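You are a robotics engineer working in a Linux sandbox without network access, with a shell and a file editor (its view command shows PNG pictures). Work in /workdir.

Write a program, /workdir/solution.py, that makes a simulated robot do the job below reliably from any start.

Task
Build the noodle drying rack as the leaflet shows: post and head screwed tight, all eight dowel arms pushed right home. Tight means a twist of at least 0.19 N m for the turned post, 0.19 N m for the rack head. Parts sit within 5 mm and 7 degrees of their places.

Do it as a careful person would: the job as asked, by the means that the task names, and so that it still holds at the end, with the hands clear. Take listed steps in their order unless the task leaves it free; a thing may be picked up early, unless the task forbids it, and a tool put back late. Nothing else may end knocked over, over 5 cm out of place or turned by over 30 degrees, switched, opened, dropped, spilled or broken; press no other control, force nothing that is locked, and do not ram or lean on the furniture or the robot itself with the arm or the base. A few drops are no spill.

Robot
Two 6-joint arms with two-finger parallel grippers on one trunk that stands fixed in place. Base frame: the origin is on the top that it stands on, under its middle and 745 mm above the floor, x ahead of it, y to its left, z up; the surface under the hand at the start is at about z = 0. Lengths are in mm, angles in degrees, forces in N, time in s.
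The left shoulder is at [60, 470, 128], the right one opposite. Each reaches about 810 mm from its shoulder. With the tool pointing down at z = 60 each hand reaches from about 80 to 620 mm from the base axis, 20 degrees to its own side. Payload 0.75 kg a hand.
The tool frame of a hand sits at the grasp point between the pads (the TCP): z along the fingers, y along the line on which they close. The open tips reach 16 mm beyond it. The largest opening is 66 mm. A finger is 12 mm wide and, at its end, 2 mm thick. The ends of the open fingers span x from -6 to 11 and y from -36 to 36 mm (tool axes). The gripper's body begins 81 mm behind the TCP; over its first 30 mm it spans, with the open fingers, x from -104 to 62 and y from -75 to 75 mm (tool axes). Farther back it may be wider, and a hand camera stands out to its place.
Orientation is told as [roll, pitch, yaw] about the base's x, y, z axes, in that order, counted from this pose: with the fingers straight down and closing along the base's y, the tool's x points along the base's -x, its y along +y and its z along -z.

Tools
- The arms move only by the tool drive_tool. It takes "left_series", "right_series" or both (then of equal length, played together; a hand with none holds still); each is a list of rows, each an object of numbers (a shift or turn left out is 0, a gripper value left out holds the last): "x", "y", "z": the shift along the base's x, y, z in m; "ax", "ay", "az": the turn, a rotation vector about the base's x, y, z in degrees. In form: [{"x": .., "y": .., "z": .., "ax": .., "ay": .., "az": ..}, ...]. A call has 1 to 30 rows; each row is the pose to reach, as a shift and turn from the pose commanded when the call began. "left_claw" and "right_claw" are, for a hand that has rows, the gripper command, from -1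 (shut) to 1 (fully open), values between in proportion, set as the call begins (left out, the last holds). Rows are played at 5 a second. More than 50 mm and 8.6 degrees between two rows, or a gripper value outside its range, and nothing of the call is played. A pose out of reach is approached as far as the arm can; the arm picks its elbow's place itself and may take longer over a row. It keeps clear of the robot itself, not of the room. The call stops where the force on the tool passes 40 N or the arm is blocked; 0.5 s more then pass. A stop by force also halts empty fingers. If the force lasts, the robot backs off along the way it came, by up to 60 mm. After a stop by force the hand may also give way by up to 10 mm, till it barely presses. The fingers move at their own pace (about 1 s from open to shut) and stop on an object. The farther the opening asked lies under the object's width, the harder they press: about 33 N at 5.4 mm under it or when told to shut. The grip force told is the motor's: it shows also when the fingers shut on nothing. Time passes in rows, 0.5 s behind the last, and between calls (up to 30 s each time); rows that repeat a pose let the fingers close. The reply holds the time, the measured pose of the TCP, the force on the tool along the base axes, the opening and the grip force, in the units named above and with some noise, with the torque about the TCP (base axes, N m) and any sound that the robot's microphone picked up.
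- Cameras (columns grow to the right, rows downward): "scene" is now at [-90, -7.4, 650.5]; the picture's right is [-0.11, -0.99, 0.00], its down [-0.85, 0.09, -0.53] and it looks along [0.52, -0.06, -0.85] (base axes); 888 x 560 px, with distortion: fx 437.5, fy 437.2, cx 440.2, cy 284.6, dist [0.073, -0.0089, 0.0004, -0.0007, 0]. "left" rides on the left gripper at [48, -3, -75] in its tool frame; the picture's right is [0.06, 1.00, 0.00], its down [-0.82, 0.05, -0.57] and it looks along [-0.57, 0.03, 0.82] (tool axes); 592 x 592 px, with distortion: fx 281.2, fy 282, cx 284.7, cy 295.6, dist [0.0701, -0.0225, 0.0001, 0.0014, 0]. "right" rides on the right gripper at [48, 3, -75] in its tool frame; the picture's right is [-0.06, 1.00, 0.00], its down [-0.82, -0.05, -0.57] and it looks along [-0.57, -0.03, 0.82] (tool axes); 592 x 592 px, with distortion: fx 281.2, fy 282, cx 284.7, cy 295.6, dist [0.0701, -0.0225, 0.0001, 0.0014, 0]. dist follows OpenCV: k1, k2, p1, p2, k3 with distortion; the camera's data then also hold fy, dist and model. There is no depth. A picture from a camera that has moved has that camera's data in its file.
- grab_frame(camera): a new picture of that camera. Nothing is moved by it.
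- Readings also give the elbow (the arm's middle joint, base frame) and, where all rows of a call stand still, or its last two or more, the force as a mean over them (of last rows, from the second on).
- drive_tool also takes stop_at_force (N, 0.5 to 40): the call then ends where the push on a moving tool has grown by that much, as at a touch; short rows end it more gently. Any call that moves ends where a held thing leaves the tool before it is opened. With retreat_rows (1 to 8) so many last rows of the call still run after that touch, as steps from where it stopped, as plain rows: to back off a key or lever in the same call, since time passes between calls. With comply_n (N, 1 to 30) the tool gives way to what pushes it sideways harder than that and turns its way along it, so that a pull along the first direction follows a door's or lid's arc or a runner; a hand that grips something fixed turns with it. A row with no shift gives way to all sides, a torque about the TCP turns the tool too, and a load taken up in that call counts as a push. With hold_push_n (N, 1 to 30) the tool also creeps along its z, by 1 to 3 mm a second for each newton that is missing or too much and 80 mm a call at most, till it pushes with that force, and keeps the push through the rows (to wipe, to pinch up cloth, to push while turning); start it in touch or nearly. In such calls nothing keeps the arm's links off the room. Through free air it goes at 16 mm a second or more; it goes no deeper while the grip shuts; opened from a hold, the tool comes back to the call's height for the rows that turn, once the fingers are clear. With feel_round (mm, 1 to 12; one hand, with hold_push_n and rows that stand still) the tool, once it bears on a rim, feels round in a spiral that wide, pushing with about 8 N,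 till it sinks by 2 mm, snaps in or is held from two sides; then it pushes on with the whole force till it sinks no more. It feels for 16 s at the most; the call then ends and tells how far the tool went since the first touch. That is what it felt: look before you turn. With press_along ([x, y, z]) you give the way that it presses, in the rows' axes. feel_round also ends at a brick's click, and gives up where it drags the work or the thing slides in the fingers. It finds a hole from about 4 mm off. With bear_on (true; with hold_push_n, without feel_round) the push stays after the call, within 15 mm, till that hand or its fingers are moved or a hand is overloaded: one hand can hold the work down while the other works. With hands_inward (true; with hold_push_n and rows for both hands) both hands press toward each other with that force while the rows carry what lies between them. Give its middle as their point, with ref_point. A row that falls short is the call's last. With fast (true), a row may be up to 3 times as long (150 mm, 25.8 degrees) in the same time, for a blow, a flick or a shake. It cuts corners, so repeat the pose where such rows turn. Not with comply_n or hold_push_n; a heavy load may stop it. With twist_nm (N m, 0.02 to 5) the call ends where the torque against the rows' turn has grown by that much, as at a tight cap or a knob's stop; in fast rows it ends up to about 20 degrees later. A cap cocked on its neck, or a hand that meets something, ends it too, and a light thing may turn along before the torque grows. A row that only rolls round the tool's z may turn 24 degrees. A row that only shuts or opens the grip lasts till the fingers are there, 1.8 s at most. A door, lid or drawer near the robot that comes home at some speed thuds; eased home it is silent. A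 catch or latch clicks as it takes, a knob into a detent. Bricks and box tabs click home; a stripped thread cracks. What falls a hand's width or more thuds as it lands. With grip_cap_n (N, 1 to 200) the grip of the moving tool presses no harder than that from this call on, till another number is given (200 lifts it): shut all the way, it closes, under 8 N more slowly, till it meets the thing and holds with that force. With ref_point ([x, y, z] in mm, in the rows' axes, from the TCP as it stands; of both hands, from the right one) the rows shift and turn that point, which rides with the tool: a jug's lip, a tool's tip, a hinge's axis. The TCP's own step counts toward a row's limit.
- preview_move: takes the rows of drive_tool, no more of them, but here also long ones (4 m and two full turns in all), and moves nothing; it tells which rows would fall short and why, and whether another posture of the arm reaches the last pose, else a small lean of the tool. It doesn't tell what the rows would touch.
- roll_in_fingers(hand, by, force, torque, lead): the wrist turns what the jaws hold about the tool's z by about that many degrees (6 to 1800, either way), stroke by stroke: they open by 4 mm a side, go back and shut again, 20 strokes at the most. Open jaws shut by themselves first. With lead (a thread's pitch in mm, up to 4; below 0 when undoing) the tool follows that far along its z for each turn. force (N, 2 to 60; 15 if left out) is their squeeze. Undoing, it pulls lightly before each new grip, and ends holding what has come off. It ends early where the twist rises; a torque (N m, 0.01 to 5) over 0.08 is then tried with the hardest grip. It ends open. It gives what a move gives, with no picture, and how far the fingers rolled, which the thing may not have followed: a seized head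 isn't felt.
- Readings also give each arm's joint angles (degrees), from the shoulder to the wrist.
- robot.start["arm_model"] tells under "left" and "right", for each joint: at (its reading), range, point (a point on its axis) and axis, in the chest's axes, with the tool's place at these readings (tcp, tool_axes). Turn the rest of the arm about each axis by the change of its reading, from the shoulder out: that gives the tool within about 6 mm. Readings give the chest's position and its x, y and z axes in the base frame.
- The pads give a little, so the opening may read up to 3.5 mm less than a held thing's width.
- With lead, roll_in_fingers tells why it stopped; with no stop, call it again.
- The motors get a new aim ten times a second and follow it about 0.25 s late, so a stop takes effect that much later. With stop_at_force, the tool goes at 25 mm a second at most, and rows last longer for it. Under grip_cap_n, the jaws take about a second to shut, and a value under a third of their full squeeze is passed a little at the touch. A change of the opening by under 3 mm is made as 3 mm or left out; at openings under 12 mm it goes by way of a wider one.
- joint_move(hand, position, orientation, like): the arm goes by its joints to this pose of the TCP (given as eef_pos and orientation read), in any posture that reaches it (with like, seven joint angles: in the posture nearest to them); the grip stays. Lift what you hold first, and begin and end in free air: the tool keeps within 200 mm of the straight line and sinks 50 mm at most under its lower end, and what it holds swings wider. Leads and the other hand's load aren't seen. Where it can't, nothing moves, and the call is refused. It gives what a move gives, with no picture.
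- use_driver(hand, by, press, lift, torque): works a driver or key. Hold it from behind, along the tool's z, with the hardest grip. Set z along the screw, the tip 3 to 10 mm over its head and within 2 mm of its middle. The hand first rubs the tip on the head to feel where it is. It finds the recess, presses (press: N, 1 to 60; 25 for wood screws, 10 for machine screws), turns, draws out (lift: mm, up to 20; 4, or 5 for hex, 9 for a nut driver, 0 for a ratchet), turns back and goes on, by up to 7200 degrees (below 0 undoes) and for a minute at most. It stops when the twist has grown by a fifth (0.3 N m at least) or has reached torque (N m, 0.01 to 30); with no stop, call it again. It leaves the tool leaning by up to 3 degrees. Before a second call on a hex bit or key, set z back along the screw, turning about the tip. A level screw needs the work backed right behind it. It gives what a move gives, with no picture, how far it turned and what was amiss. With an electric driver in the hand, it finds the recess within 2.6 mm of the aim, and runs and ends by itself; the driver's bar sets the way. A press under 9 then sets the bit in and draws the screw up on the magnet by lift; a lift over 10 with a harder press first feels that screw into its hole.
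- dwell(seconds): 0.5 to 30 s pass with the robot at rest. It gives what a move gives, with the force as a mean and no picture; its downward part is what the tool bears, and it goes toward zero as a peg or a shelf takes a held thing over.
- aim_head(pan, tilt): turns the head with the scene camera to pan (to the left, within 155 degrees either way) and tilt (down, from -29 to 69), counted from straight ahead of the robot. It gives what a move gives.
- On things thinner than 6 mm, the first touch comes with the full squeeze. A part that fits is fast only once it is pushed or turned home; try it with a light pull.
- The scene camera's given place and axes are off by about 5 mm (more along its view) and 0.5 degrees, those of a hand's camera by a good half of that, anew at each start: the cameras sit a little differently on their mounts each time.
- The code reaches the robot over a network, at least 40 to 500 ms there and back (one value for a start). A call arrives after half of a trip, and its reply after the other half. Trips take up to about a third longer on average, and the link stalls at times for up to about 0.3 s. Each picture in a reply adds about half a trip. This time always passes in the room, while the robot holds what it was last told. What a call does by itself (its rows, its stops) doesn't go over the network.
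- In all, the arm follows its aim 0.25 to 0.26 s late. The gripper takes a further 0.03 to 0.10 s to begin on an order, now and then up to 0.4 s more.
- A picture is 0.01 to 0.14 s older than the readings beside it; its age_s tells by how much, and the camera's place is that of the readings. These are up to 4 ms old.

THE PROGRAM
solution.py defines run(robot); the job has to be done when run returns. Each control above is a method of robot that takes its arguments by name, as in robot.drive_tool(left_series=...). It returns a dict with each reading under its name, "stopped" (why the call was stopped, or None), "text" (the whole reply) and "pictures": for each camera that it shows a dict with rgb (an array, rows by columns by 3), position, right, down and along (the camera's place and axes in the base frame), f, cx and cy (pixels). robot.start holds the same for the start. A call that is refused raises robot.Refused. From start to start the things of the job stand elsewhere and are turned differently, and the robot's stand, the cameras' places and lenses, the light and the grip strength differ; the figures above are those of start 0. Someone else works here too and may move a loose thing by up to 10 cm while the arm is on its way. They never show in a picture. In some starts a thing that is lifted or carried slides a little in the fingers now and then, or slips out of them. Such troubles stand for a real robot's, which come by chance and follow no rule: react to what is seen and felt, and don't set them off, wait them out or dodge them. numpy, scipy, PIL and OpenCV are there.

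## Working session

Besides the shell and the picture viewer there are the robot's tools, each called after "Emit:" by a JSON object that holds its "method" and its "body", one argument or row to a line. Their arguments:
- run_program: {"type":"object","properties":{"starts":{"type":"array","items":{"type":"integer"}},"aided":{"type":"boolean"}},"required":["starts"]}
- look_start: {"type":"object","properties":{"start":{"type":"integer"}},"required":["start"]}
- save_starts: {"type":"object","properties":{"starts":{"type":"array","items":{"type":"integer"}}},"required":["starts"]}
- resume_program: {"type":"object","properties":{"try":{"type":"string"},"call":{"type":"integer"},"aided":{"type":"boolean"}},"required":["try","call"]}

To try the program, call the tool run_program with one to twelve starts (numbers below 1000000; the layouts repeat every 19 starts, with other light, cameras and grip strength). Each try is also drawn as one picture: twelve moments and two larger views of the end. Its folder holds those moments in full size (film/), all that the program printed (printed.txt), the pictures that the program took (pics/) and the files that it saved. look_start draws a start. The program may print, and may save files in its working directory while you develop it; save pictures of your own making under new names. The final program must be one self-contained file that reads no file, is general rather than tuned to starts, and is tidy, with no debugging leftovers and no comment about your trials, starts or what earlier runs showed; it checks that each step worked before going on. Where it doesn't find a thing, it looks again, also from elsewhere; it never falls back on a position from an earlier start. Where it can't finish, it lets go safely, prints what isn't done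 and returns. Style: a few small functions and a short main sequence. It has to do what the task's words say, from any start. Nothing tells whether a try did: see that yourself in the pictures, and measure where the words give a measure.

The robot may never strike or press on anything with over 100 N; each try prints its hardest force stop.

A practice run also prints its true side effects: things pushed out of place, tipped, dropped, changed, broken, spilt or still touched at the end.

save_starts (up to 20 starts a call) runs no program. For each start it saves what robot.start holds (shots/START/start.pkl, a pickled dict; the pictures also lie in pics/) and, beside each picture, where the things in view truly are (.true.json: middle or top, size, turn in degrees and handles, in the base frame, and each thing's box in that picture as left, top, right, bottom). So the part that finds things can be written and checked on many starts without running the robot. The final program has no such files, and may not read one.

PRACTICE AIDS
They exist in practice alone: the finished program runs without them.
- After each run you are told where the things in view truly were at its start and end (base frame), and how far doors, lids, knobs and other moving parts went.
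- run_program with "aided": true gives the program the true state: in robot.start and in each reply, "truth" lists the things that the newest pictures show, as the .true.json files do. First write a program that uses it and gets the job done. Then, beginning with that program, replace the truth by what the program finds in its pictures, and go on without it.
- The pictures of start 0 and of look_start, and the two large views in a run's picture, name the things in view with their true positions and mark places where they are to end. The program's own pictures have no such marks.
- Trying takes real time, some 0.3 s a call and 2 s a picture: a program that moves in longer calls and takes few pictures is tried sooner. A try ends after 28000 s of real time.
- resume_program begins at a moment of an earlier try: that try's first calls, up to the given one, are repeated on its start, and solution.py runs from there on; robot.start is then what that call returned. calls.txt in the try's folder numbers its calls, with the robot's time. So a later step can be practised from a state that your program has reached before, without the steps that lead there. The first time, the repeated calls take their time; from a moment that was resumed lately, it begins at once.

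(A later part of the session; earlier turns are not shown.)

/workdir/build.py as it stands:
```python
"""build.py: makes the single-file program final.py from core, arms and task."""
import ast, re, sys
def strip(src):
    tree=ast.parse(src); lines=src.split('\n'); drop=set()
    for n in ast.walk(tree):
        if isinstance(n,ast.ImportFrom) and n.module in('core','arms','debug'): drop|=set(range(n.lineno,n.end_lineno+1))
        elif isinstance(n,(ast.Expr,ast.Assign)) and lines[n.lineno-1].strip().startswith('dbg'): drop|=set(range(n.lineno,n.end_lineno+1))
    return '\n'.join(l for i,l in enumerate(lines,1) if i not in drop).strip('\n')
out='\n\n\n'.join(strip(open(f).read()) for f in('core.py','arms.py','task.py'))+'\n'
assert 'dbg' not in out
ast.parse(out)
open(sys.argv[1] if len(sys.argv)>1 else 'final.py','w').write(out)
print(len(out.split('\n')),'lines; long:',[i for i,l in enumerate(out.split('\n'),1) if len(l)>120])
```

```bash
cd /workdir && wc -l core.py arms.py task.py debug.py build.py && cat core.py
```

```text
  467 core.py
  307 arms.py
  641 task.py
   75 debug.py
   13 build.py
 1503 total
"""Builds the noodle drying rack: post onto the foot, head onto the post, eight dowels into the head.

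Lengths are in mm and angles in degrees. A pose is a 4 x 4 matrix in the base frame.
"""
import cv2
import numpy as np
from numpy.linalg import inv, norm
from scipy.ndimage import gaussian_filter1d
from scipy.spatial import cKDTree
from scipy.spatial.transform import Rotation

from debug import dbg, dbg_checkpoint, dbg_dump
X, Y, Z = np.eye(3)
DOWNWARD = np.diag([-1.0, 1.0, -1.0, 1.0])


class Trouble(Exception):
    """A step did not work."""


# ---------------------------------------------------------------- geometry

def unit(v):
    return v / np.maximum(norm(v, axis=-1, keepdims=True), 1e-9)


def motion(shift=(0, 0, 0), turn=(0, 0, 0)):
    """The pose made of a shift and a rotation vector."""
    pose = np.eye(4)
    pose[:3, :3] = cv2.Rodrigues(np.radians(np.array(turn, float)))[0]
    pose[:3, 3] = shift
    return pose


def swing(point, turn):
    """The motion that turns about a point."""
    return motion(point, turn) @ motion(-np.asarray(point, float))


def turn_of(pose):
    return Rotation.from_matrix(pose[:3, :3]).as_rotvec(degrees=True)


def apply(pose, points):
    return np.asarray(points, float) @ pose[:3, :3].T + pose[:3, 3]


def from_axes(point, axes):
    pose = motion(point)
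    u, _, v = np.linalg.svd(np.array(axes, float).T)
    pose[:3, :3] = u @ v
    return pose


def heading(angle):
    return np.array([np.cos(np.radians(angle)), np.sin(np.radians(angle)), 0.0])


def bearing(v):
    return np.degrees(np.arctan2(v[1], v[0]))


def wrap(angle, period=360):
    return (angle + period / 2) % period - period / 2


def hand_pose(point, facing, lean=0):
    """A tool pose whose camera looks toward the bearing `facing`, the fingers leaning that way too."""
    return motion(point, Z * facing) @ motion(turn=-Y * lean) @ DOWNWARD


def raised(pose, height):
    return motion(Z * height) @ pose


def backed(pose, distance):
    """A tool pose drawn back along the fingers."""
    return pose @ motion(-Z * distance)


def between(a, b, share):
    pose = motion(turn=turn_of(b @ inv(a)) * share) @ a
    pose[:3, 3] = a[:3, 3] + (b - a)[:3, 3] * share
    return pose


class Unknown:
    """Numbers to be fitted to pictures, each expected to be zero within its spread."""

    def __init__(self, spread):
        self.spread = np.array(spread, float)
        self.value = np.zeros(len(spread))

    def motion(self):
        return motion(self.value[:3], self.value[3:])


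# ---------------------------------------------------------------- shapes

RING = 72
HOLE_DEPTH = 22


def circle(radius, count):
    return np.array([heading(angle) for angle in np.arange(count) * 360 / count]) * radius


class Shape:
    """A turned part: its (radius, height) profile, and the sign of its wood's tint.

    Its mesh has a ring of points at each corner of the profile; its skin has points all over.
    """

    def __init__(self, name, tint, profile):
        self.name, self.tint = name, tint
        self.profile = np.array(profile, float)
        self.radius, self.length = self.profile.max(axis=0)
        self.mesh = np.concatenate([circle(r, RING) + Z * z for r, z in self.profile])
        closed = np.r_[self.profile, [[0, self.length]]]
        run = np.r_[0, np.cumsum(norm(np.diff(closed, axis=0), axis=1))]
        rings = zip(*[np.interp(np.arange(0, run[-1], 8), run, column) for column in closed.T])
        self.skin = np.concatenate([circle(r, int(r / 2) + 3) + Z * z for r, z in rings])


FOOT = Shape("foot", -1, [(94, 0), (95, 2), (95, 15), (60, 20)])
POST = Shape("post", 1, [(24.5, 0), (26, 2), (26, 14), (15, 32), (15, 144), (19.2, 162), (19.2, 176)])
HEAD = Shape("head", -1, [(43.3, 0), (45, 2), (45, 29.7), (43.3, 31.8), (16, 32), (16, 52), (14, 54.6), (8, 55.3)])
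DOWEL = Shape("dowel", 1, [(4.5, 0), (6, 3), (6, 147), (4.5, 150)])


class Part:
    """A shape at a place. The spread of its offset is given along and about its own axes."""

    def __init__(self, shape, pose, spread):
        self.shape, self.rough, self.views = shape, pose, []
        self.offset = Unknown(spread)
        self.unknowns = [self.offset]

    @property
    def pose(self):
        return self.rough @ self.offset.motion()

    def accept(self, spread):
        """Takes the pose as fitted for the expected one, give or take a new spread."""
        self.rough = self.rough @ self.offset.motion()
        self.offset.value[:], self.offset.spread[:] = 0, spread

    def at(self, height):
        return apply(self.pose, Z * height)

    @property
    def middle(self):
        return self.at(self.shape.length / 2)

    @property
    def axis(self):
        return self.pose[:3, 2]

    def outline(self, view):
        """Points of the silhouette, and the outward normals there in the picture."""
        mesh = apply(self.pose, self.shape.mesh)
        local = apply(inv(view.pose), mesh)
        flat = (local[:, :2] / np.maximum(local[:, 2:], 1)).astype(np.float32)
        pixels = view.project(mesh)
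        filled = np.zeros(view.tint.shape, np.uint8)
        sides = [np.zeros((0, 2), int)]
        for i in range(0, len(mesh) - RING, RING):
            if local[i:i + 2 * RING, 2].min() > 15:
                hull = i + cv2.convexHull(flat[i:i + 2 * RING], returnPoints=False).ravel()
                cv2.fillConvexPoly(filled, np.round(pixels[hull] * 16).astype(np.int32), 1, shift=4)
                sides.append(np.c_[hull, np.roll(hull, -1)])
        a, b = np.concatenate(sides).T
        run = np.r_[0, np.cumsum(norm(pixels[b] - pixels[a], axis=1))]
        marks = np.arange(1, run[-1], 3)
        k = np.searchsorted(run, marks) - 1
        step = mesh[b[k]] - mesh[a[k]]
        points = mesh[a[k]] + step * ((marks - run[k]) / (run[k + 1] - run[k]))[:, None]
        spots, normals = view.normals(points, step)
        keep = view.shows(spots) & (sample(filled.astype(np.float32), spots + 1.6 * normals) < 0.3)
        return points[keep], normals[keep]

    def contrast(self, view):
        """A picture in which the part is bright and its surroundings are about zero."""
        return np.clip(view.tint * self.shape.tint, -0.03, 0.22)


class Mounted(Part):
    """A part whose pose is counted from that of the part that carries it."""

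    def __init__(self, shape, carrier, pose, spread):
        super().__init__(shape, pose, spread)
        self.carrier = carrier
        self.unknowns += carrier.unknowns

    @property
    def pose(self):
        return self.carrier.pose @ self.rough @ self.offset.motion()


class Held(Part):
    """The part in the fingers of a hand whose camera took the view, once it has slid and swung there so far."""

    def __init__(self, view, slide, turn):
        pose = motion(turn=Y * turn) @ view.arm.held @ motion(Z * slide)
        super().__init__(view.arm.load, pose, [5, 1, 4, 1.5, 6, 1.5])
        self.view = view
        self.unknowns.append(view.play)

    @property
    def pose(self):
        return self.view.tool @ self.offset.motion() @ self.rough


def mouth(k):
    """The mouth of a head's hole k in the head's own axes: z points out of the hole and x down."""
    return motion(turn=Z * 45 * k) @ motion([45, 0, 16], Y * 90)


class Spoke(Mounted):
    """The dowel in a head's hole k. It droops a little, and its inner end is hidden."""

    def __init__(self, head, k):
        super().__init__(DOWEL, head, mouth(k) @ motion(-Z * HOLE_DEPTH, Y * 3.2), [0.3, 0.3, 8, 1.5, 0.4, 0.01])

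    def outline(self, view):
        points, normals = super().outline(view)
        bare = apply(inv(self.pose), points)[:, 2] > HOLE_DEPTH + 4
        return points[bare], normals[bare]


class Holes:
    """Some of a head's eight level holes."""

    def __init__(self, head, numbers):
        self.head, self.numbers, self.unknowns = head, numbers, head.unknowns

    @property
    def pose(self):
        return self.head.pose

    def outline(self, view):
        ring = circle(1, 24)
        mouths = [self.pose @ mouth(k) for k in self.numbers]
        mouths = [m for m in mouths if unit((view.pose - m)[:3, 3]) @ m[:3, 2] > 0.4]
        points = np.reshape([apply(m, ring * 6.1 - Z * 2.8) for m in mouths], (-1, 3))
        tangents = np.reshape([np.cross(ring, Z) @ m[:3, :3].T for m in mouths], (-1, 3))
        spots, normals = view.normals(points, tangents)
        return points[view.shows(spots)], normals[view.shows(spots)]

    def contrast(self, view):
        return -0.3 * view.light


# ---------------------------------------------------------------- pictures

SHADE = 3  # Edges lower than this above the table blend with their shadows.


def sample(image, spots):
    """The image's values at an array of (column, row) spots."""
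    if spots.size == 0:
        return np.zeros(spots.shape[:-1] + image.shape[2:])
    grid = spots.reshape(len(spots), -1, 2).astype(np.float32)
    values = cv2.remap(image, grid, None, cv2.INTER_LINEAR, borderMode=cv2.BORDER_REPLICATE)
    return values.reshape(spots.shape[:-1] + image.shape[2:])


def camera_pose(picture):
    return from_axes(picture["position"], [picture["right"], picture["down"], picture["along"]])


class View:
    """A picture. Its tint is below zero on red wood, above zero on pale wood and near zero elsewhere."""

    def __init__(self, picture, mount, arm=None):
        self.rgb = picture["rgb"].astype(np.float32)
        log = np.log(cv2.GaussianBlur(self.rgb, (0, 0), 1.0) + 6)
        tint = 2 * log[..., 1] - log[..., 0] - log[..., 2]
        self.tint = tint - np.median(tint)
        self.light = log.mean(axis=2)
        self.focal = np.array([picture["f"], picture["fy"]])
        self.centre = np.array([picture["cx"], picture["cy"]])
        self.dist = picture["dist"]
        self.told, self.mount, self.arm = camera_pose(picture), mount, arm
        self.unknowns = [mount]
        if arm:
            self.joints = arm.solve(self.told @ inv(arm.camera), arm.joints)[0]
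            self.width = arm.width
            self.play = Unknown([1, 1, 1, 0.25, 0.25, 0.25])
            self.unknowns = [*arm.unknowns, self.play]

    @property
    def tool(self):
        return self.arm.true_pose(self.joints) @ self.play.motion()

    @property
    def pose(self):
        return (self.tool @ self.arm.camera if self.arm else self.told) @ self.mount.motion()

    def project(self, points):
        local = apply(inv(self.pose), points)
        x, y = np.moveaxis(np.clip(local[..., :2] / np.maximum(local[..., 2:], 1), -3, 3), -1, 0)
        k1, k2, p1, p2, k3 = self.dist
        r2 = np.minimum(x * x + y * y, 2.6)
        gain = 1 + r2 * (k1 + r2 * (k2 + r2 * k3))
        bent = [x * gain + 2 * p1 * x * y + p2 * (r2 + 2 * x * x), y * gain + 2 * p2 * x * y + p1 * (r2 + 2 * y * y)]
        return np.stack(bent, axis=-1) * self.focal + self.centre

    def normals(self, points, tangents):
        spots = self.project(points)
        along = unit(self.project(points + 0.05 * unit(tangents)) - spots)
        return spots, along[:, ::-1] * [1, -1]

    def past_fingers(self, points):
        """Which of the points the hand's own fingers do not hide."""
        if not self.arm:
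            return np.ones(len(points), bool)
        eye, local = (inv(self.tool) @ self.pose)[:3, 3], apply(inv(self.tool), points)
        share = (eye[0] + 3) / np.maximum(eye[0] - local[:, 0], 1e-6)
        crossing = eye + (local - eye) * share[:, None]
        return (share > 1) | (crossing[:, 2] > 22) | (np.abs(crossing[:, 1]) < self.width / 2)

    def shows(self, spots, margin=5):
        return ((spots > margin) & (spots < np.array(self.tint.shape[::-1]) - 1 - margin)).all(axis=-1)


def find_edges(view, part, spots, normals, reach):
    """How many pixels along each normal the part truly ends; NaN where no edge shows."""
    def across(image, offsets):
        line = spots[:, None] + offsets[..., None] * normals[:, None]
        return sum(sample(image, line + k * normals[:, None, ::-1] * [1, -1]) for k in (-1.5, 0, 1.5)) / 3

    rows = np.arange(len(spots))
    wide = np.arange(-reach - 4, reach + 4.1, 0.5)
    drop = -8 * gaussian_filter1d(across(part.contrast(view), wide[None]), 2.5, axis=1, order=1)[:, 7:-7]
    wide = wide[7:-7]
    k = (drop * (1 - 0.3 * (wide / wide[-1]) ** 2)).argmax(axis=1)
    near = np.arange(-4, 4.1, 0.5)
    slope = norm(gaussian_filter1d(across(view.rgb, wide[k, None] + near), 1.3, axis=1, order=1), axis=2)
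    peaks = (slope >= np.roll(slope, 1, axis=1)) & (slope >= np.roll(slope, -1, axis=1))
    j = (peaks * slope * np.exp(-near ** 2 / 12))[:, 2:-2].argmax(axis=1) + 2
    a, b, c = slope[rows, j - 1], slope[rows, j], slope[rows, j + 1]
    found = (drop[rows, k] > 0.045) & (k > 0) & (k < len(wide) - 1) & (b >= np.maximum(a, c))
    return np.where(found, wide[k] + near[j] + 0.25 * (a - c) / np.minimum(a - 2 * b + c, -1e-6), np.nan)


def measure(view, part, reach):
    """The part's outline points, their normals and how far the picture's edges lie from them."""
    points, normals = part.outline(view)
    seen = view.past_fingers(points)
    points, normals = points[seen], normals[seen]
    if len(points) == 0:
        return points, normals, np.zeros(0)
    return points, normals, find_edges(view, part, view.project(points), normals, reach)


def support(view, part):
    """The share of the part's outline that the picture bears out."""
    points, _, gaps = measure(view, part, 3)
    return (np.abs(gaps) < np.where(points[:, 2] > SHADE, 1.2, 3.5)).sum() / max(len(gaps), 30)


def sensitivity(thing, columns, count):
    """How a view or part shifts and turns in the base frame with each of the unknowns."""
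    matrix, back = np.zeros((6, count)), inv(thing.pose)
    for unknown in thing.unknowns:
        for i, column in enumerate(columns.get(unknown, [])):
            unknown.value[i] += 1e-3
            change = thing.pose @ back
            unknown.value[i] -= 1e-3
            matrix[:, column] = np.r_[change[:3, 3], change[2, 1], change[0, 2], change[1, 0]] / 1e-3
    return matrix


def fit(views, parts, also=(), reaches=(12, 7, 4, 3, 2)):
    """Moves the parts, and changes the unknowns in `also`, till the outlines lie on the pictures' edges."""
    unknowns = list(dict.fromkeys([u for part in parts for u in part.unknowns] + list(also)))
    ends = np.cumsum([len(u.value) for u in unknowns])
    columns = {u: np.arange(end - len(u.value), end) for u, end in zip(unknowns, ends)}
    stiffness = np.concatenate([u.spread for u in unknowns]) ** -2.0
    for reach in reaches:
        moves = {thing: sensitivity(thing, columns, ends[-1]) for thing in [*views, *parts]}
        slopes, gaps = [], []
        for view in views:
            for part in parts:
                points, normals, gap = measure(view, part, reach)
                found = ~np.isnan(gap) & (points[:, 2] > SHADE)
                points, normals = points[found], normals[found]
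                shifted = view.project(points + 0.01 * np.eye(3)[:, None]) - view.project(points)
                pull = (shifted * normals).sum(axis=2).T / 0.01
                slopes.append(np.c_[pull, np.cross(points, pull)] @ (moves[part] - moves[view]))
                gaps.append(gap[found])
        slopes, gaps = np.concatenate(slopes), np.concatenate(gaps)
        value = np.concatenate([u.value for u in unknowns])
        step = np.zeros(len(value))
        for scale in np.array([3, 2, 1.4, 1, 1]) * reach / 4:
            weighted = slopes.T / (1 + ((gaps - slopes @ step) / scale) ** 2) ** 2
            step = np.linalg.solve(weighted @ slopes + np.diag(stiffness), weighted @ gaps - stiffness * value)
        for unknown in unknowns:
            unknown.value += step[columns[unknown]]


# ---------------------------------------------------------------- finding things

YELLOW = 0.45
CELL = 2.5
TABLE = np.stack(np.meshgrid(np.arange(-80, 720, CELL), np.arange(-640, 660, CELL), indexing="ij"), axis=-1)


def standing(shape, point):
    return Part(shape, motion([point[0], point[1], 0]), [15, 15, 0.3, 0.2, 0.2, 0.01])


def lying(shape, middle, angle):
    """A part on its side, its own x pointing down and its top toward the bearing `angle`."""
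    droop = 2.4 if shape is POST else 0
    pose = motion(middle, Z * angle) @ motion(turn=Y * (90 + droop)) @ motion(-Z * shape.length / 2)
    return Part(shape, pose, [1, 15, 15, 8, 0.5, 0.01])


def footprint(shape, angle):
    """A filter that answers 1 to the shape seen from above: upright, or lying along `angle`."""
    grid = np.stack(np.meshgrid(*[np.arange(-46, 47) * CELL] * 2, indexing="ij"), axis=-1)
    if angle is None:
        inside = norm(grid, axis=2) < shape.radius
    else:
        along, aside = grid @ heading(angle)[:2] + shape.length / 2, grid @ heading(angle + 90)[:2]
        inside = np.abs(aside) < np.interp(along, *shape.profile.T[::-1], left=0, right=0)
    rim = (cv2.dilate(inside.astype(np.uint8), cv2.getStructuringElement(cv2.MORPH_ELLIPSE, (11, 11))) > 0) & ~inside
    return (inside / inside.sum() - rim / rim.sum()).astype(np.float32)


def candidates(view, shape, height, angles, count):
    """The likeliest (point, angle) pairs for a shape whose widest part is `height` above the table."""
    ground = np.dstack([TABLE, np.full(TABLE.shape[:2], height)])
    spots = view.project(ground)
    tint = sample(view.tint, spots) * shape.tint * view.shows(spots, 0)
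    yellow = cv2.dilate(tint * shape.tint, np.ones((7, 7))) > YELLOW
    wood = (np.clip((tint - 0.03) / 0.06, 0, 1) * ~yellow).astype(np.float32)
    answers = np.array([cv2.filter2D(wood, -1, footprint(shape, angle)) for angle in angles])
    best = answers.max(axis=0)
    for _ in range(count):
        i, j = np.unravel_index(best.argmax(), best.shape)
        if best[i, j] < 0.3:
            return
        angle = angles[answers[:, i, j].argmax()]
        yield ground[i, j], angle
        apart = TABLE - TABLE[i, j]
        along = heading(angle or 0)[:2]
        apart = apart - np.clip(apart @ along, -60, 60)[..., None] * along * (angle is not None)
        best[norm(apart, axis=2) < shape.radius + 8] = 0


def find(view, shape, upright, height, count):
    """The parts of this shape that the picture shows on the table, the clearest first."""
    angles = [None] if upright else np.arange(0, 360, 10) if shape is POST else np.arange(0, 180, 5)
    found = []
    for point, angle in candidates(view, shape, height, angles, count):
        options = [standing(shape, point)] if upright else [lying(shape, point, angle)]
        if shape is POST and not upright:
            options.append(lying(shape, point, angle + 180))
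        for part in options:
            fit([view], [part], reaches=(10, 7, 4, 3, 2) if view.arm else (6, 4, 3, 2))
            part.views.append(view)
            part.support = support(view, part) * view.shows(view.project(apply(part.pose, shape.mesh))).mean()
        found.append(max(options, key=lambda part: part.support))
    return sorted([part for part in found if part.support > 0.45], key=lambda part: -part.support)
```

```bash
cd /workdir && cat arms.py
```

```text
from core import *
# ---------------------------------------------------------------- arms

JOINTS = [0, 1, 3, 4, 5, 6]
OPEN = 66.0
WRIST = 200.0
FRICTION = np.array([0.1, 0.55, 0.18, 0.05, 0.1, 0.1])
STIFFNESS = np.array([1.3, 5.5, 4.0, 1.05, 1.6, 0.17])
# Balls (x, y, z, radius) in the tool's axes that enclose the gripper's body and the wrist with a margin.
BODY = np.array([[0, y, -85, 35] for y in (-55, -28, 0, 28, 55)] + [[-80, 0, -98, 42], [-40, 0, -112, 30]]
                + [[46, 0, -85, 28], [0, 0, -125, 42], [0, 0, -160, 42], [0, 0, -200, 48]], float)
FINGER = np.array([[2, 0, 10, 4], [2, 1, -5, 6], [0, 4, -22, 11], [0, 9, -48, 20]], float)
MAST = np.concatenate([circle(24, 12) + Z * z for z in range(0, 600, 12)])


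class Arm:
    """One arm. Its true pose is its reading corrected by offsets of its joints and base, fitted to pictures.

    The joints are soft: `lag` is how far they come to rest from their command in free air,
    and `sense` tells the way each of them moved last. `load` is the shape that it holds, `held`
    its pose in the tool's axes and `source` the pose to which it can be put back.
    """

    def __init__(self, robot, name):
        self.robot, self.name = robot, name
        self.side = 1 if name == "left" else -1
        model, chest = robot.start["arm_model"][name], np.array(robot.start["chest position"])
        self.zero = np.array(model["at"])[JOINTS]
        self.limits = (np.array(model["range"])[JOINTS] + [3, -3]).T
        self.pivots = np.array(model["point"])[JOINTS] + chest
        self.axes = unit(np.array(model["axis"])[JOINTS])
        self.zero_pose = from_axes(model["tcp"] + chest, model["tool_axes"])
        self.camera = inv(self.zero_pose) @ camera_pose(robot.start["pictures"][name])
        self.offsets = Unknown([2.5, 0.7, 0.7, 2.5, 2.5, 2.5])
        self.base = Unknown([5, 5, 2.5, 0.2, 0.2, 0.01])
        self.mount = Unknown([2.5, 2.5, 2.5, 0.4, 0.4, 0.4])
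        self.unknowns = [self.offsets, self.base, self.mount]
        self.sense, self.lag = np.zeros(6), np.zeros(6)
        self.load, self.held, self.source = None, None, None
        self.obstacles, self.way_out, self.parked = cKDTree(MAST), [], False
        self.read(robot.start)
        self.command = self.joints

    def read(self, reply):
        told = motion(reply[self.name + "_eef_pos"])
        told[:3, :3] = Rotation.from_euler("xyz", reply[self.name + "_orientation"], degrees=True).as_matrix()
        self.joints = self.solve(told @ DOWNWARD, np.array(reply[self.name + "_joint angles"])[JOINTS])[0]
        self.width = reply[self.name + "_width"]
        self.twist = told[:3, 2] @ reply[self.name + "_torque"]

    def links(self, joints):
        poses = [np.eye(4)]
        for pivot, axis, angle in zip(self.pivots, self.axes, joints - self.zero):
            poses.append(poses[-1] @ swing(pivot, axis * angle))
        return np.array(poses[1:])

    def forward(self, joints):
        return self.links(joints)[-1] @ self.zero_pose

    def stand(self):
        return motion(self.pivots[0]) @ self.base.motion() @ motion(-self.pivots[0])

    def true_pose(self, joints):
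        return self.stand() @ self.forward(joints + self.offsets.value)

    @property
    def pose(self):
        return self.true_pose(self.joints)

    def toward(self, point):
        """The level way from the shoulder to a point."""
        return (point - self.pivots[0]) * [1, 1, 0]

    def slopes(self, joints):
        """The tool's pose, and how it shifts and turns per radian of each joint."""
        links = self.links(joints)
        pose = links[-1] @ self.zero_pose
        axes = np.einsum("nij,nj->ni", links[:, :3, :3], self.axes)
        pivots = np.einsum("nij,nj->ni", links[:, :3, :3], self.pivots) + links[:, :3, 3]
        return pose, np.c_[np.cross(axes, pose[:3, 3] - pivots), WRIST * axes]

    def solve(self, goal, joints, limits=(-360, 360)):
        """The joint angles for a pose, found from nearby ones, and by how much they miss it."""
        for _ in range(40):
            pose, slopes = self.slopes(joints)
            miss = np.r_[(goal - pose)[:3, 3], WRIST * np.radians(turn_of(goal @ inv(pose)))]
            if norm(miss) < 0.03:
                break
            step = np.degrees(np.linalg.solve(slopes @ slopes.T + 100 * np.eye(6), slopes @ miss))
            joints = np.clip(joints + step * min(1, 25 / np.abs(step).max()), *limits)
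        return joints, norm(miss)

    def motors(self, goal, near):
        """The motor angles for a true pose and their miss. The last joint may stop a little short."""
        offsets, slack = self.offsets.value, np.array([[-10], [10]]) * np.eye(6)[5]
        joints, miss = self.solve(inv(self.stand()) @ goal, near + offsets, self.limits + slack + offsets)
        return np.clip(joints - offsets, *self.limits), miss

    def posture(self, goal):
        """The motor angles for a true pose, with the elbow up and the wrist unflipped; None if out of reach."""
        waist = -bearing(self.toward(apply(goal, -Z * WRIST))) * self.side
        roll = wrap(bearing(-goal[:3, 0]) - bearing(self.toward(goal[:3, 3]))) * self.side
        for forearm in (0, 80, -80):
            joints, miss = self.motors(goal, np.array([waist, 10, 90, forearm, 70, wrap(roll)]))
            if miss < 1 and joints[2] > 28 and joints[4] > 15:
                return joints
        return None

    def ease(self, goal):
        """How well a pose suits the arm: its room to the joints' ends, the arm's own base and the robot's mast."""
        joints = self.posture(goal)
        if joints is None:
            return -100
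        centres, radii = apply(goal, BODY[:, :3]), BODY[:, 3]
        return min(25, np.abs(joints - self.limits).min(), joints[4] - 20,
                   (norm(self.toward(centres), axis=1) - radii).min() / 2 - 40,
                   (norm(centres[:, :2], axis=1) - radii).min() / 2 - 20)

    def room(self, joints, opening, load=None, held=None):
        """How far the forearm, the hand and a load in it are from the table and from all that is to be avoided."""
        links = self.stand() @ self.links(joints + self.offsets.value)
        tool = links[-1] @ self.zero_pose
        forearm = np.linspace(apply(tool, -Z * WRIST), apply(links[2], self.pivots[2]), 8)
        body = np.r_[np.c_[apply(tool, BODY[:, :3]), BODY[:, 3]], np.c_[forearm, [45] * 8]]
        fingers = np.concatenate([(FINGER + [0, opening / 2, 0, 0]) * [1, side, 1, 1] for side in (-1, 1)])
        balls = [body, np.c_[apply(tool, fingers[:, :3]), fingers[:, 3]]]
        if load:
            balls.append(np.c_[apply(tool @ held, load.skin), [4] * len(load.skin)])
        balls = np.concatenate(balls)
        return min((self.obstacles.query(balls[:, :3])[0] - balls[:, 3]).min(), (body[:, 2] - body[:, 3]).min())

    def within_reach(self, goal):
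        """The pose itself or, if it is too far, the same leaned outward."""
        across = heading(bearing(self.toward(goal[:3, 3])) - 90)
        for lean in range(0, 46, 5):
            pose = swing(goal[:3, 3], across * lean) @ goal
            if self.posture(pose) is not None:
                return pose
        return goal

    def line(self, goal, step=20, count=None):
        """The motor angles along a straight line to a true pose."""
        now, path = self.pose, [self.joints]
        count = count or int(max(norm((goal - now)[:3, 3]) / step, norm(turn_of(goal @ inv(now))) / 6) + 1)
        for i in range(count):
            path.append(self.motors(between(now, goal, (i + 1) / count), path[-1])[0])
        return np.array(path[1:])

    def bend(self, force):
        """How far the joints must be aimed beyond a thing to push it with this force."""
        return self.slopes(self.joints)[1][:, :3] @ force / 1000 / STIFFNESS

    def commands(self, path):
        """The angles to command, in short steps, so that the motors follow a path in spite of lag and friction."""
        commands = [self.command]
        for last, joints in zip([self.joints, *path], path):
            self.sense = np.clip(self.sense + (joints - last) / 0.15, -1, 1)
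            end = joints + self.lag + FRICTION * self.sense
            while True:
                rest = end - commands[-1]
                rate = np.radians(rest) @ self.slopes(commands[-1])[1]
                steps = np.ceil(max(norm(rate[:3]) / 30, norm(rate[3:]) / 22, np.abs(rest).max() / 7, 1))
                commands.append(commands[-1] + rest / steps)
                if steps == 1:
                    break
        return commands[1:]

    def rows(self, commands, opening=None):
        """This arm's arguments of drive_tool."""
        start, self.command, self.parked = self.forward(self.command), commands[-1], False
        poses = map(self.forward, commands)
        steps = [np.r_[(pose - start)[:3, 3] / 1000, turn_of(pose @ inv(start))] for pose in poses]
        rows = {self.name + "_series": [dict(zip(("x", "y", "z", "ax", "ay", "az"), s.tolist())) for s in steps]}
        if opening is not None:
            rows[self.name + "_claw"] = 2 * opening / OPEN - 1
        return rows

    def call(self, control, **arguments):
        """Uses one of the robot's controls, and tells why it stopped early, if it did."""
        reply = getattr(self.robot, control)(**arguments)
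        for arm in (self, self.other):
            arm.read(reply)
            if reply["stopped"] and arm.name + "_series" in arguments:
                arm.command = arm.joints + arm.lag
        for arm in (self, self.other):
            if arm.load and arm.width < 4:
                lost, arm.load = arm.load, None
                raise Trouble(f"the {lost.name} slipped out of the {arm.name} hand")
        return reply["stopped"]

    def learn_lag(self):
        self.lag = self.command - self.joints - FRICTION * self.sense

    def confirm(self):
        """Makes the robot's commanded pose the very one that is kept here."""
        pose = self.forward(self.command)
        angles = Rotation.from_matrix((pose @ DOWNWARD)[:3, :3]).as_euler("xyz", degrees=True)
        self.call("joint_move", hand=self.name, position=pose[:3, 3].tolist(), orientation=angles.tolist(),
                  like=np.insert(self.joints, 2, 0).tolist())
        self.learn_lag()

    def roll(self, by, step, **options):
        """Turns the last joint alone, clockwise as seen from behind the hand."""
        axis = self.forward(self.command)[:3, 2]
        turns = np.linspace(0, by, int(np.ceil(abs(by) / step)) + 1)[1:, None] * axis
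        self.command = self.command + np.eye(6)[5] * by * np.sign(self.axes[5] @ self.zero_pose[:3, 2])
        options[self.name + "_series"] = [dict(zip(("ax", "ay", "az"), turn.tolist())) for turn in turns]
        return self.call("drive_tool", **options)

    def grip(self, opening):
        drive({self: [self.command]}, opening)

    def press(self, goal, force=(0, 0, 0)):
        """Aims at a true pose in touch with something, and beyond it so as to push with a force."""
        drive({self: self.commands(self.line(goal, 4) + self.bend(force))})

    def move(self, goal, step=20):
        """Moves straight through free air."""
        drive({self: self.commands(self.line(goal, step))})
        self.learn_lag()

    def settle(self, goal, within=2.0, point=(0, 0, 0)):
        """Moves to a true pose and corrects until the tool's `point` is that near to its place."""
        for i in range(6):
            miss = norm(apply(goal, point) - apply(self.pose, point))
            if miss < within and norm((goal - self.pose)[:3, 2]) < 0.008 * within + 0.01:
                break
            self.move(goal if miss > 5 else between(self.pose, goal, 0.8))
        dbg(i > 3 and ('  settle', self.name, i, apply(self.pose, point) - apply(goal, point)))
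        if norm(apply(goal, point) - apply(self.pose, point)) > within + 5:
            raise Trouble(f"the {self.name} hand does not get to its place")

    def route(self, goal, opening):
        """The postures by which to go to a pose: directly or, if something is in the way, round it."""
        def room(postures):
            corners = [self.joints, *postures]
            legs = [np.linspace(a, b, int(np.abs(b - a).max() / 3) + 2) for a, b in zip(corners, corners[1:])]
            return min(self.room(joints, opening, self.load, self.held) for joints in np.concatenate(legs))

        end = self.posture(goal)
        if end is None:
            raise Trouble(f"the {self.name} hand cannot reach {goal[:3, 3].round()}")
        enough = min(25, *[self.room(joints, opening, self.load, self.held) - 3 for joints in (self.joints, end)])
        shifts = [motion(shift) for shift in (Z * 100, Y * self.side * 100, Z * 160 + Y * self.side * 60)]
        detours = [[shift @ pose for pose in poses] for shift in shifts
                   for poses in ([goal], [self.pose], [self.pose, goal])]
        routes = []
        for detour in [[], *detours]:
            postures = [*map(self.posture, detour), end]
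            if all(joints is not None for joints in postures):
                routes.append((room(postures), postures))
                if routes[-1][0] >= enough:
                    break
        dbg(len(routes) > 1 and ('  route', self.name, enough, [float(r[0]) for r in routes]))
        return max(routes, key=lambda route: route[0])[1]

    def travel(self, goal, opening=None):
        """Moves joint by joint through free air."""
        drive({self: self.commands(self.route(self.within_reach(goal), opening or self.width))}, opening)
        self.confirm()

    def enter(self, goal, opening=None):
        """Travels to a pose from which a tight place is entered, and by which it will be left."""
        self.travel(goal, opening)
        self.way_out = [self.within_reach(goal)]

    def leave(self):
        while self.way_out:
            self.move(self.way_out.pop())

    def let_go(self, opening):
        self.load = self.source = None
        self.grip(opening)

    def park(self):
        if not self.parked:
            self.leave()
            self.travel(hand_pose([270, self.side * 560, 330], -self.side * 60))
            self.parked = True

    def look(self):
        return View(self.robot.grab_frame(camera=self.name)["pictures"][self.name], self.mount, self)


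def drive(commands, opening=None):
    """Plays the joint commands of one arm, or of both together."""
    count = max(map(len, commands.values()))
    for chunk in np.array_split(np.arange(count), count // 30 + 1):
        arguments = {}
        for arm, series in commands.items():
            arguments.update(arm.rows([series[min(i, len(series) - 1)] for i in chunk], opening))
        stopped = arm.call("drive_tool", **arguments)
        if stopped:
            raise Trouble(f"a move was stopped: {stopped}")


def aim(view, parts):
    """Turns a hand camera's view so that the parts fall roughly where its picture shows them."""
    drawn = np.zeros(view.tint.shape, np.float32)
    for part in parts:
        points = part.outline(view)[0]
        if len(points) > 10:
            cv2.fillConvexPoly(drawn, cv2.convexHull(view.project(points).astype(np.int32)), part.shape.tint)
    seen = cv2.copyMakeBorder(np.clip(view.tint, -0.15, 0.15), *[50] * 4, cv2.BORDER_CONSTANT)
    right, down = np.array(cv2.minMaxLoc(cv2.matchTemplate(seen, drawn, cv2.TM_CCORR))[3]) - 50
    turn = view.arm.camera[:3, :3] @ np.degrees([down, -right, 0]) / (1.25 * view.focal[0])
    view.play.value += np.r_[swing(view.arm.camera[:3, 3], turn)[:3, 3], turn]
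```

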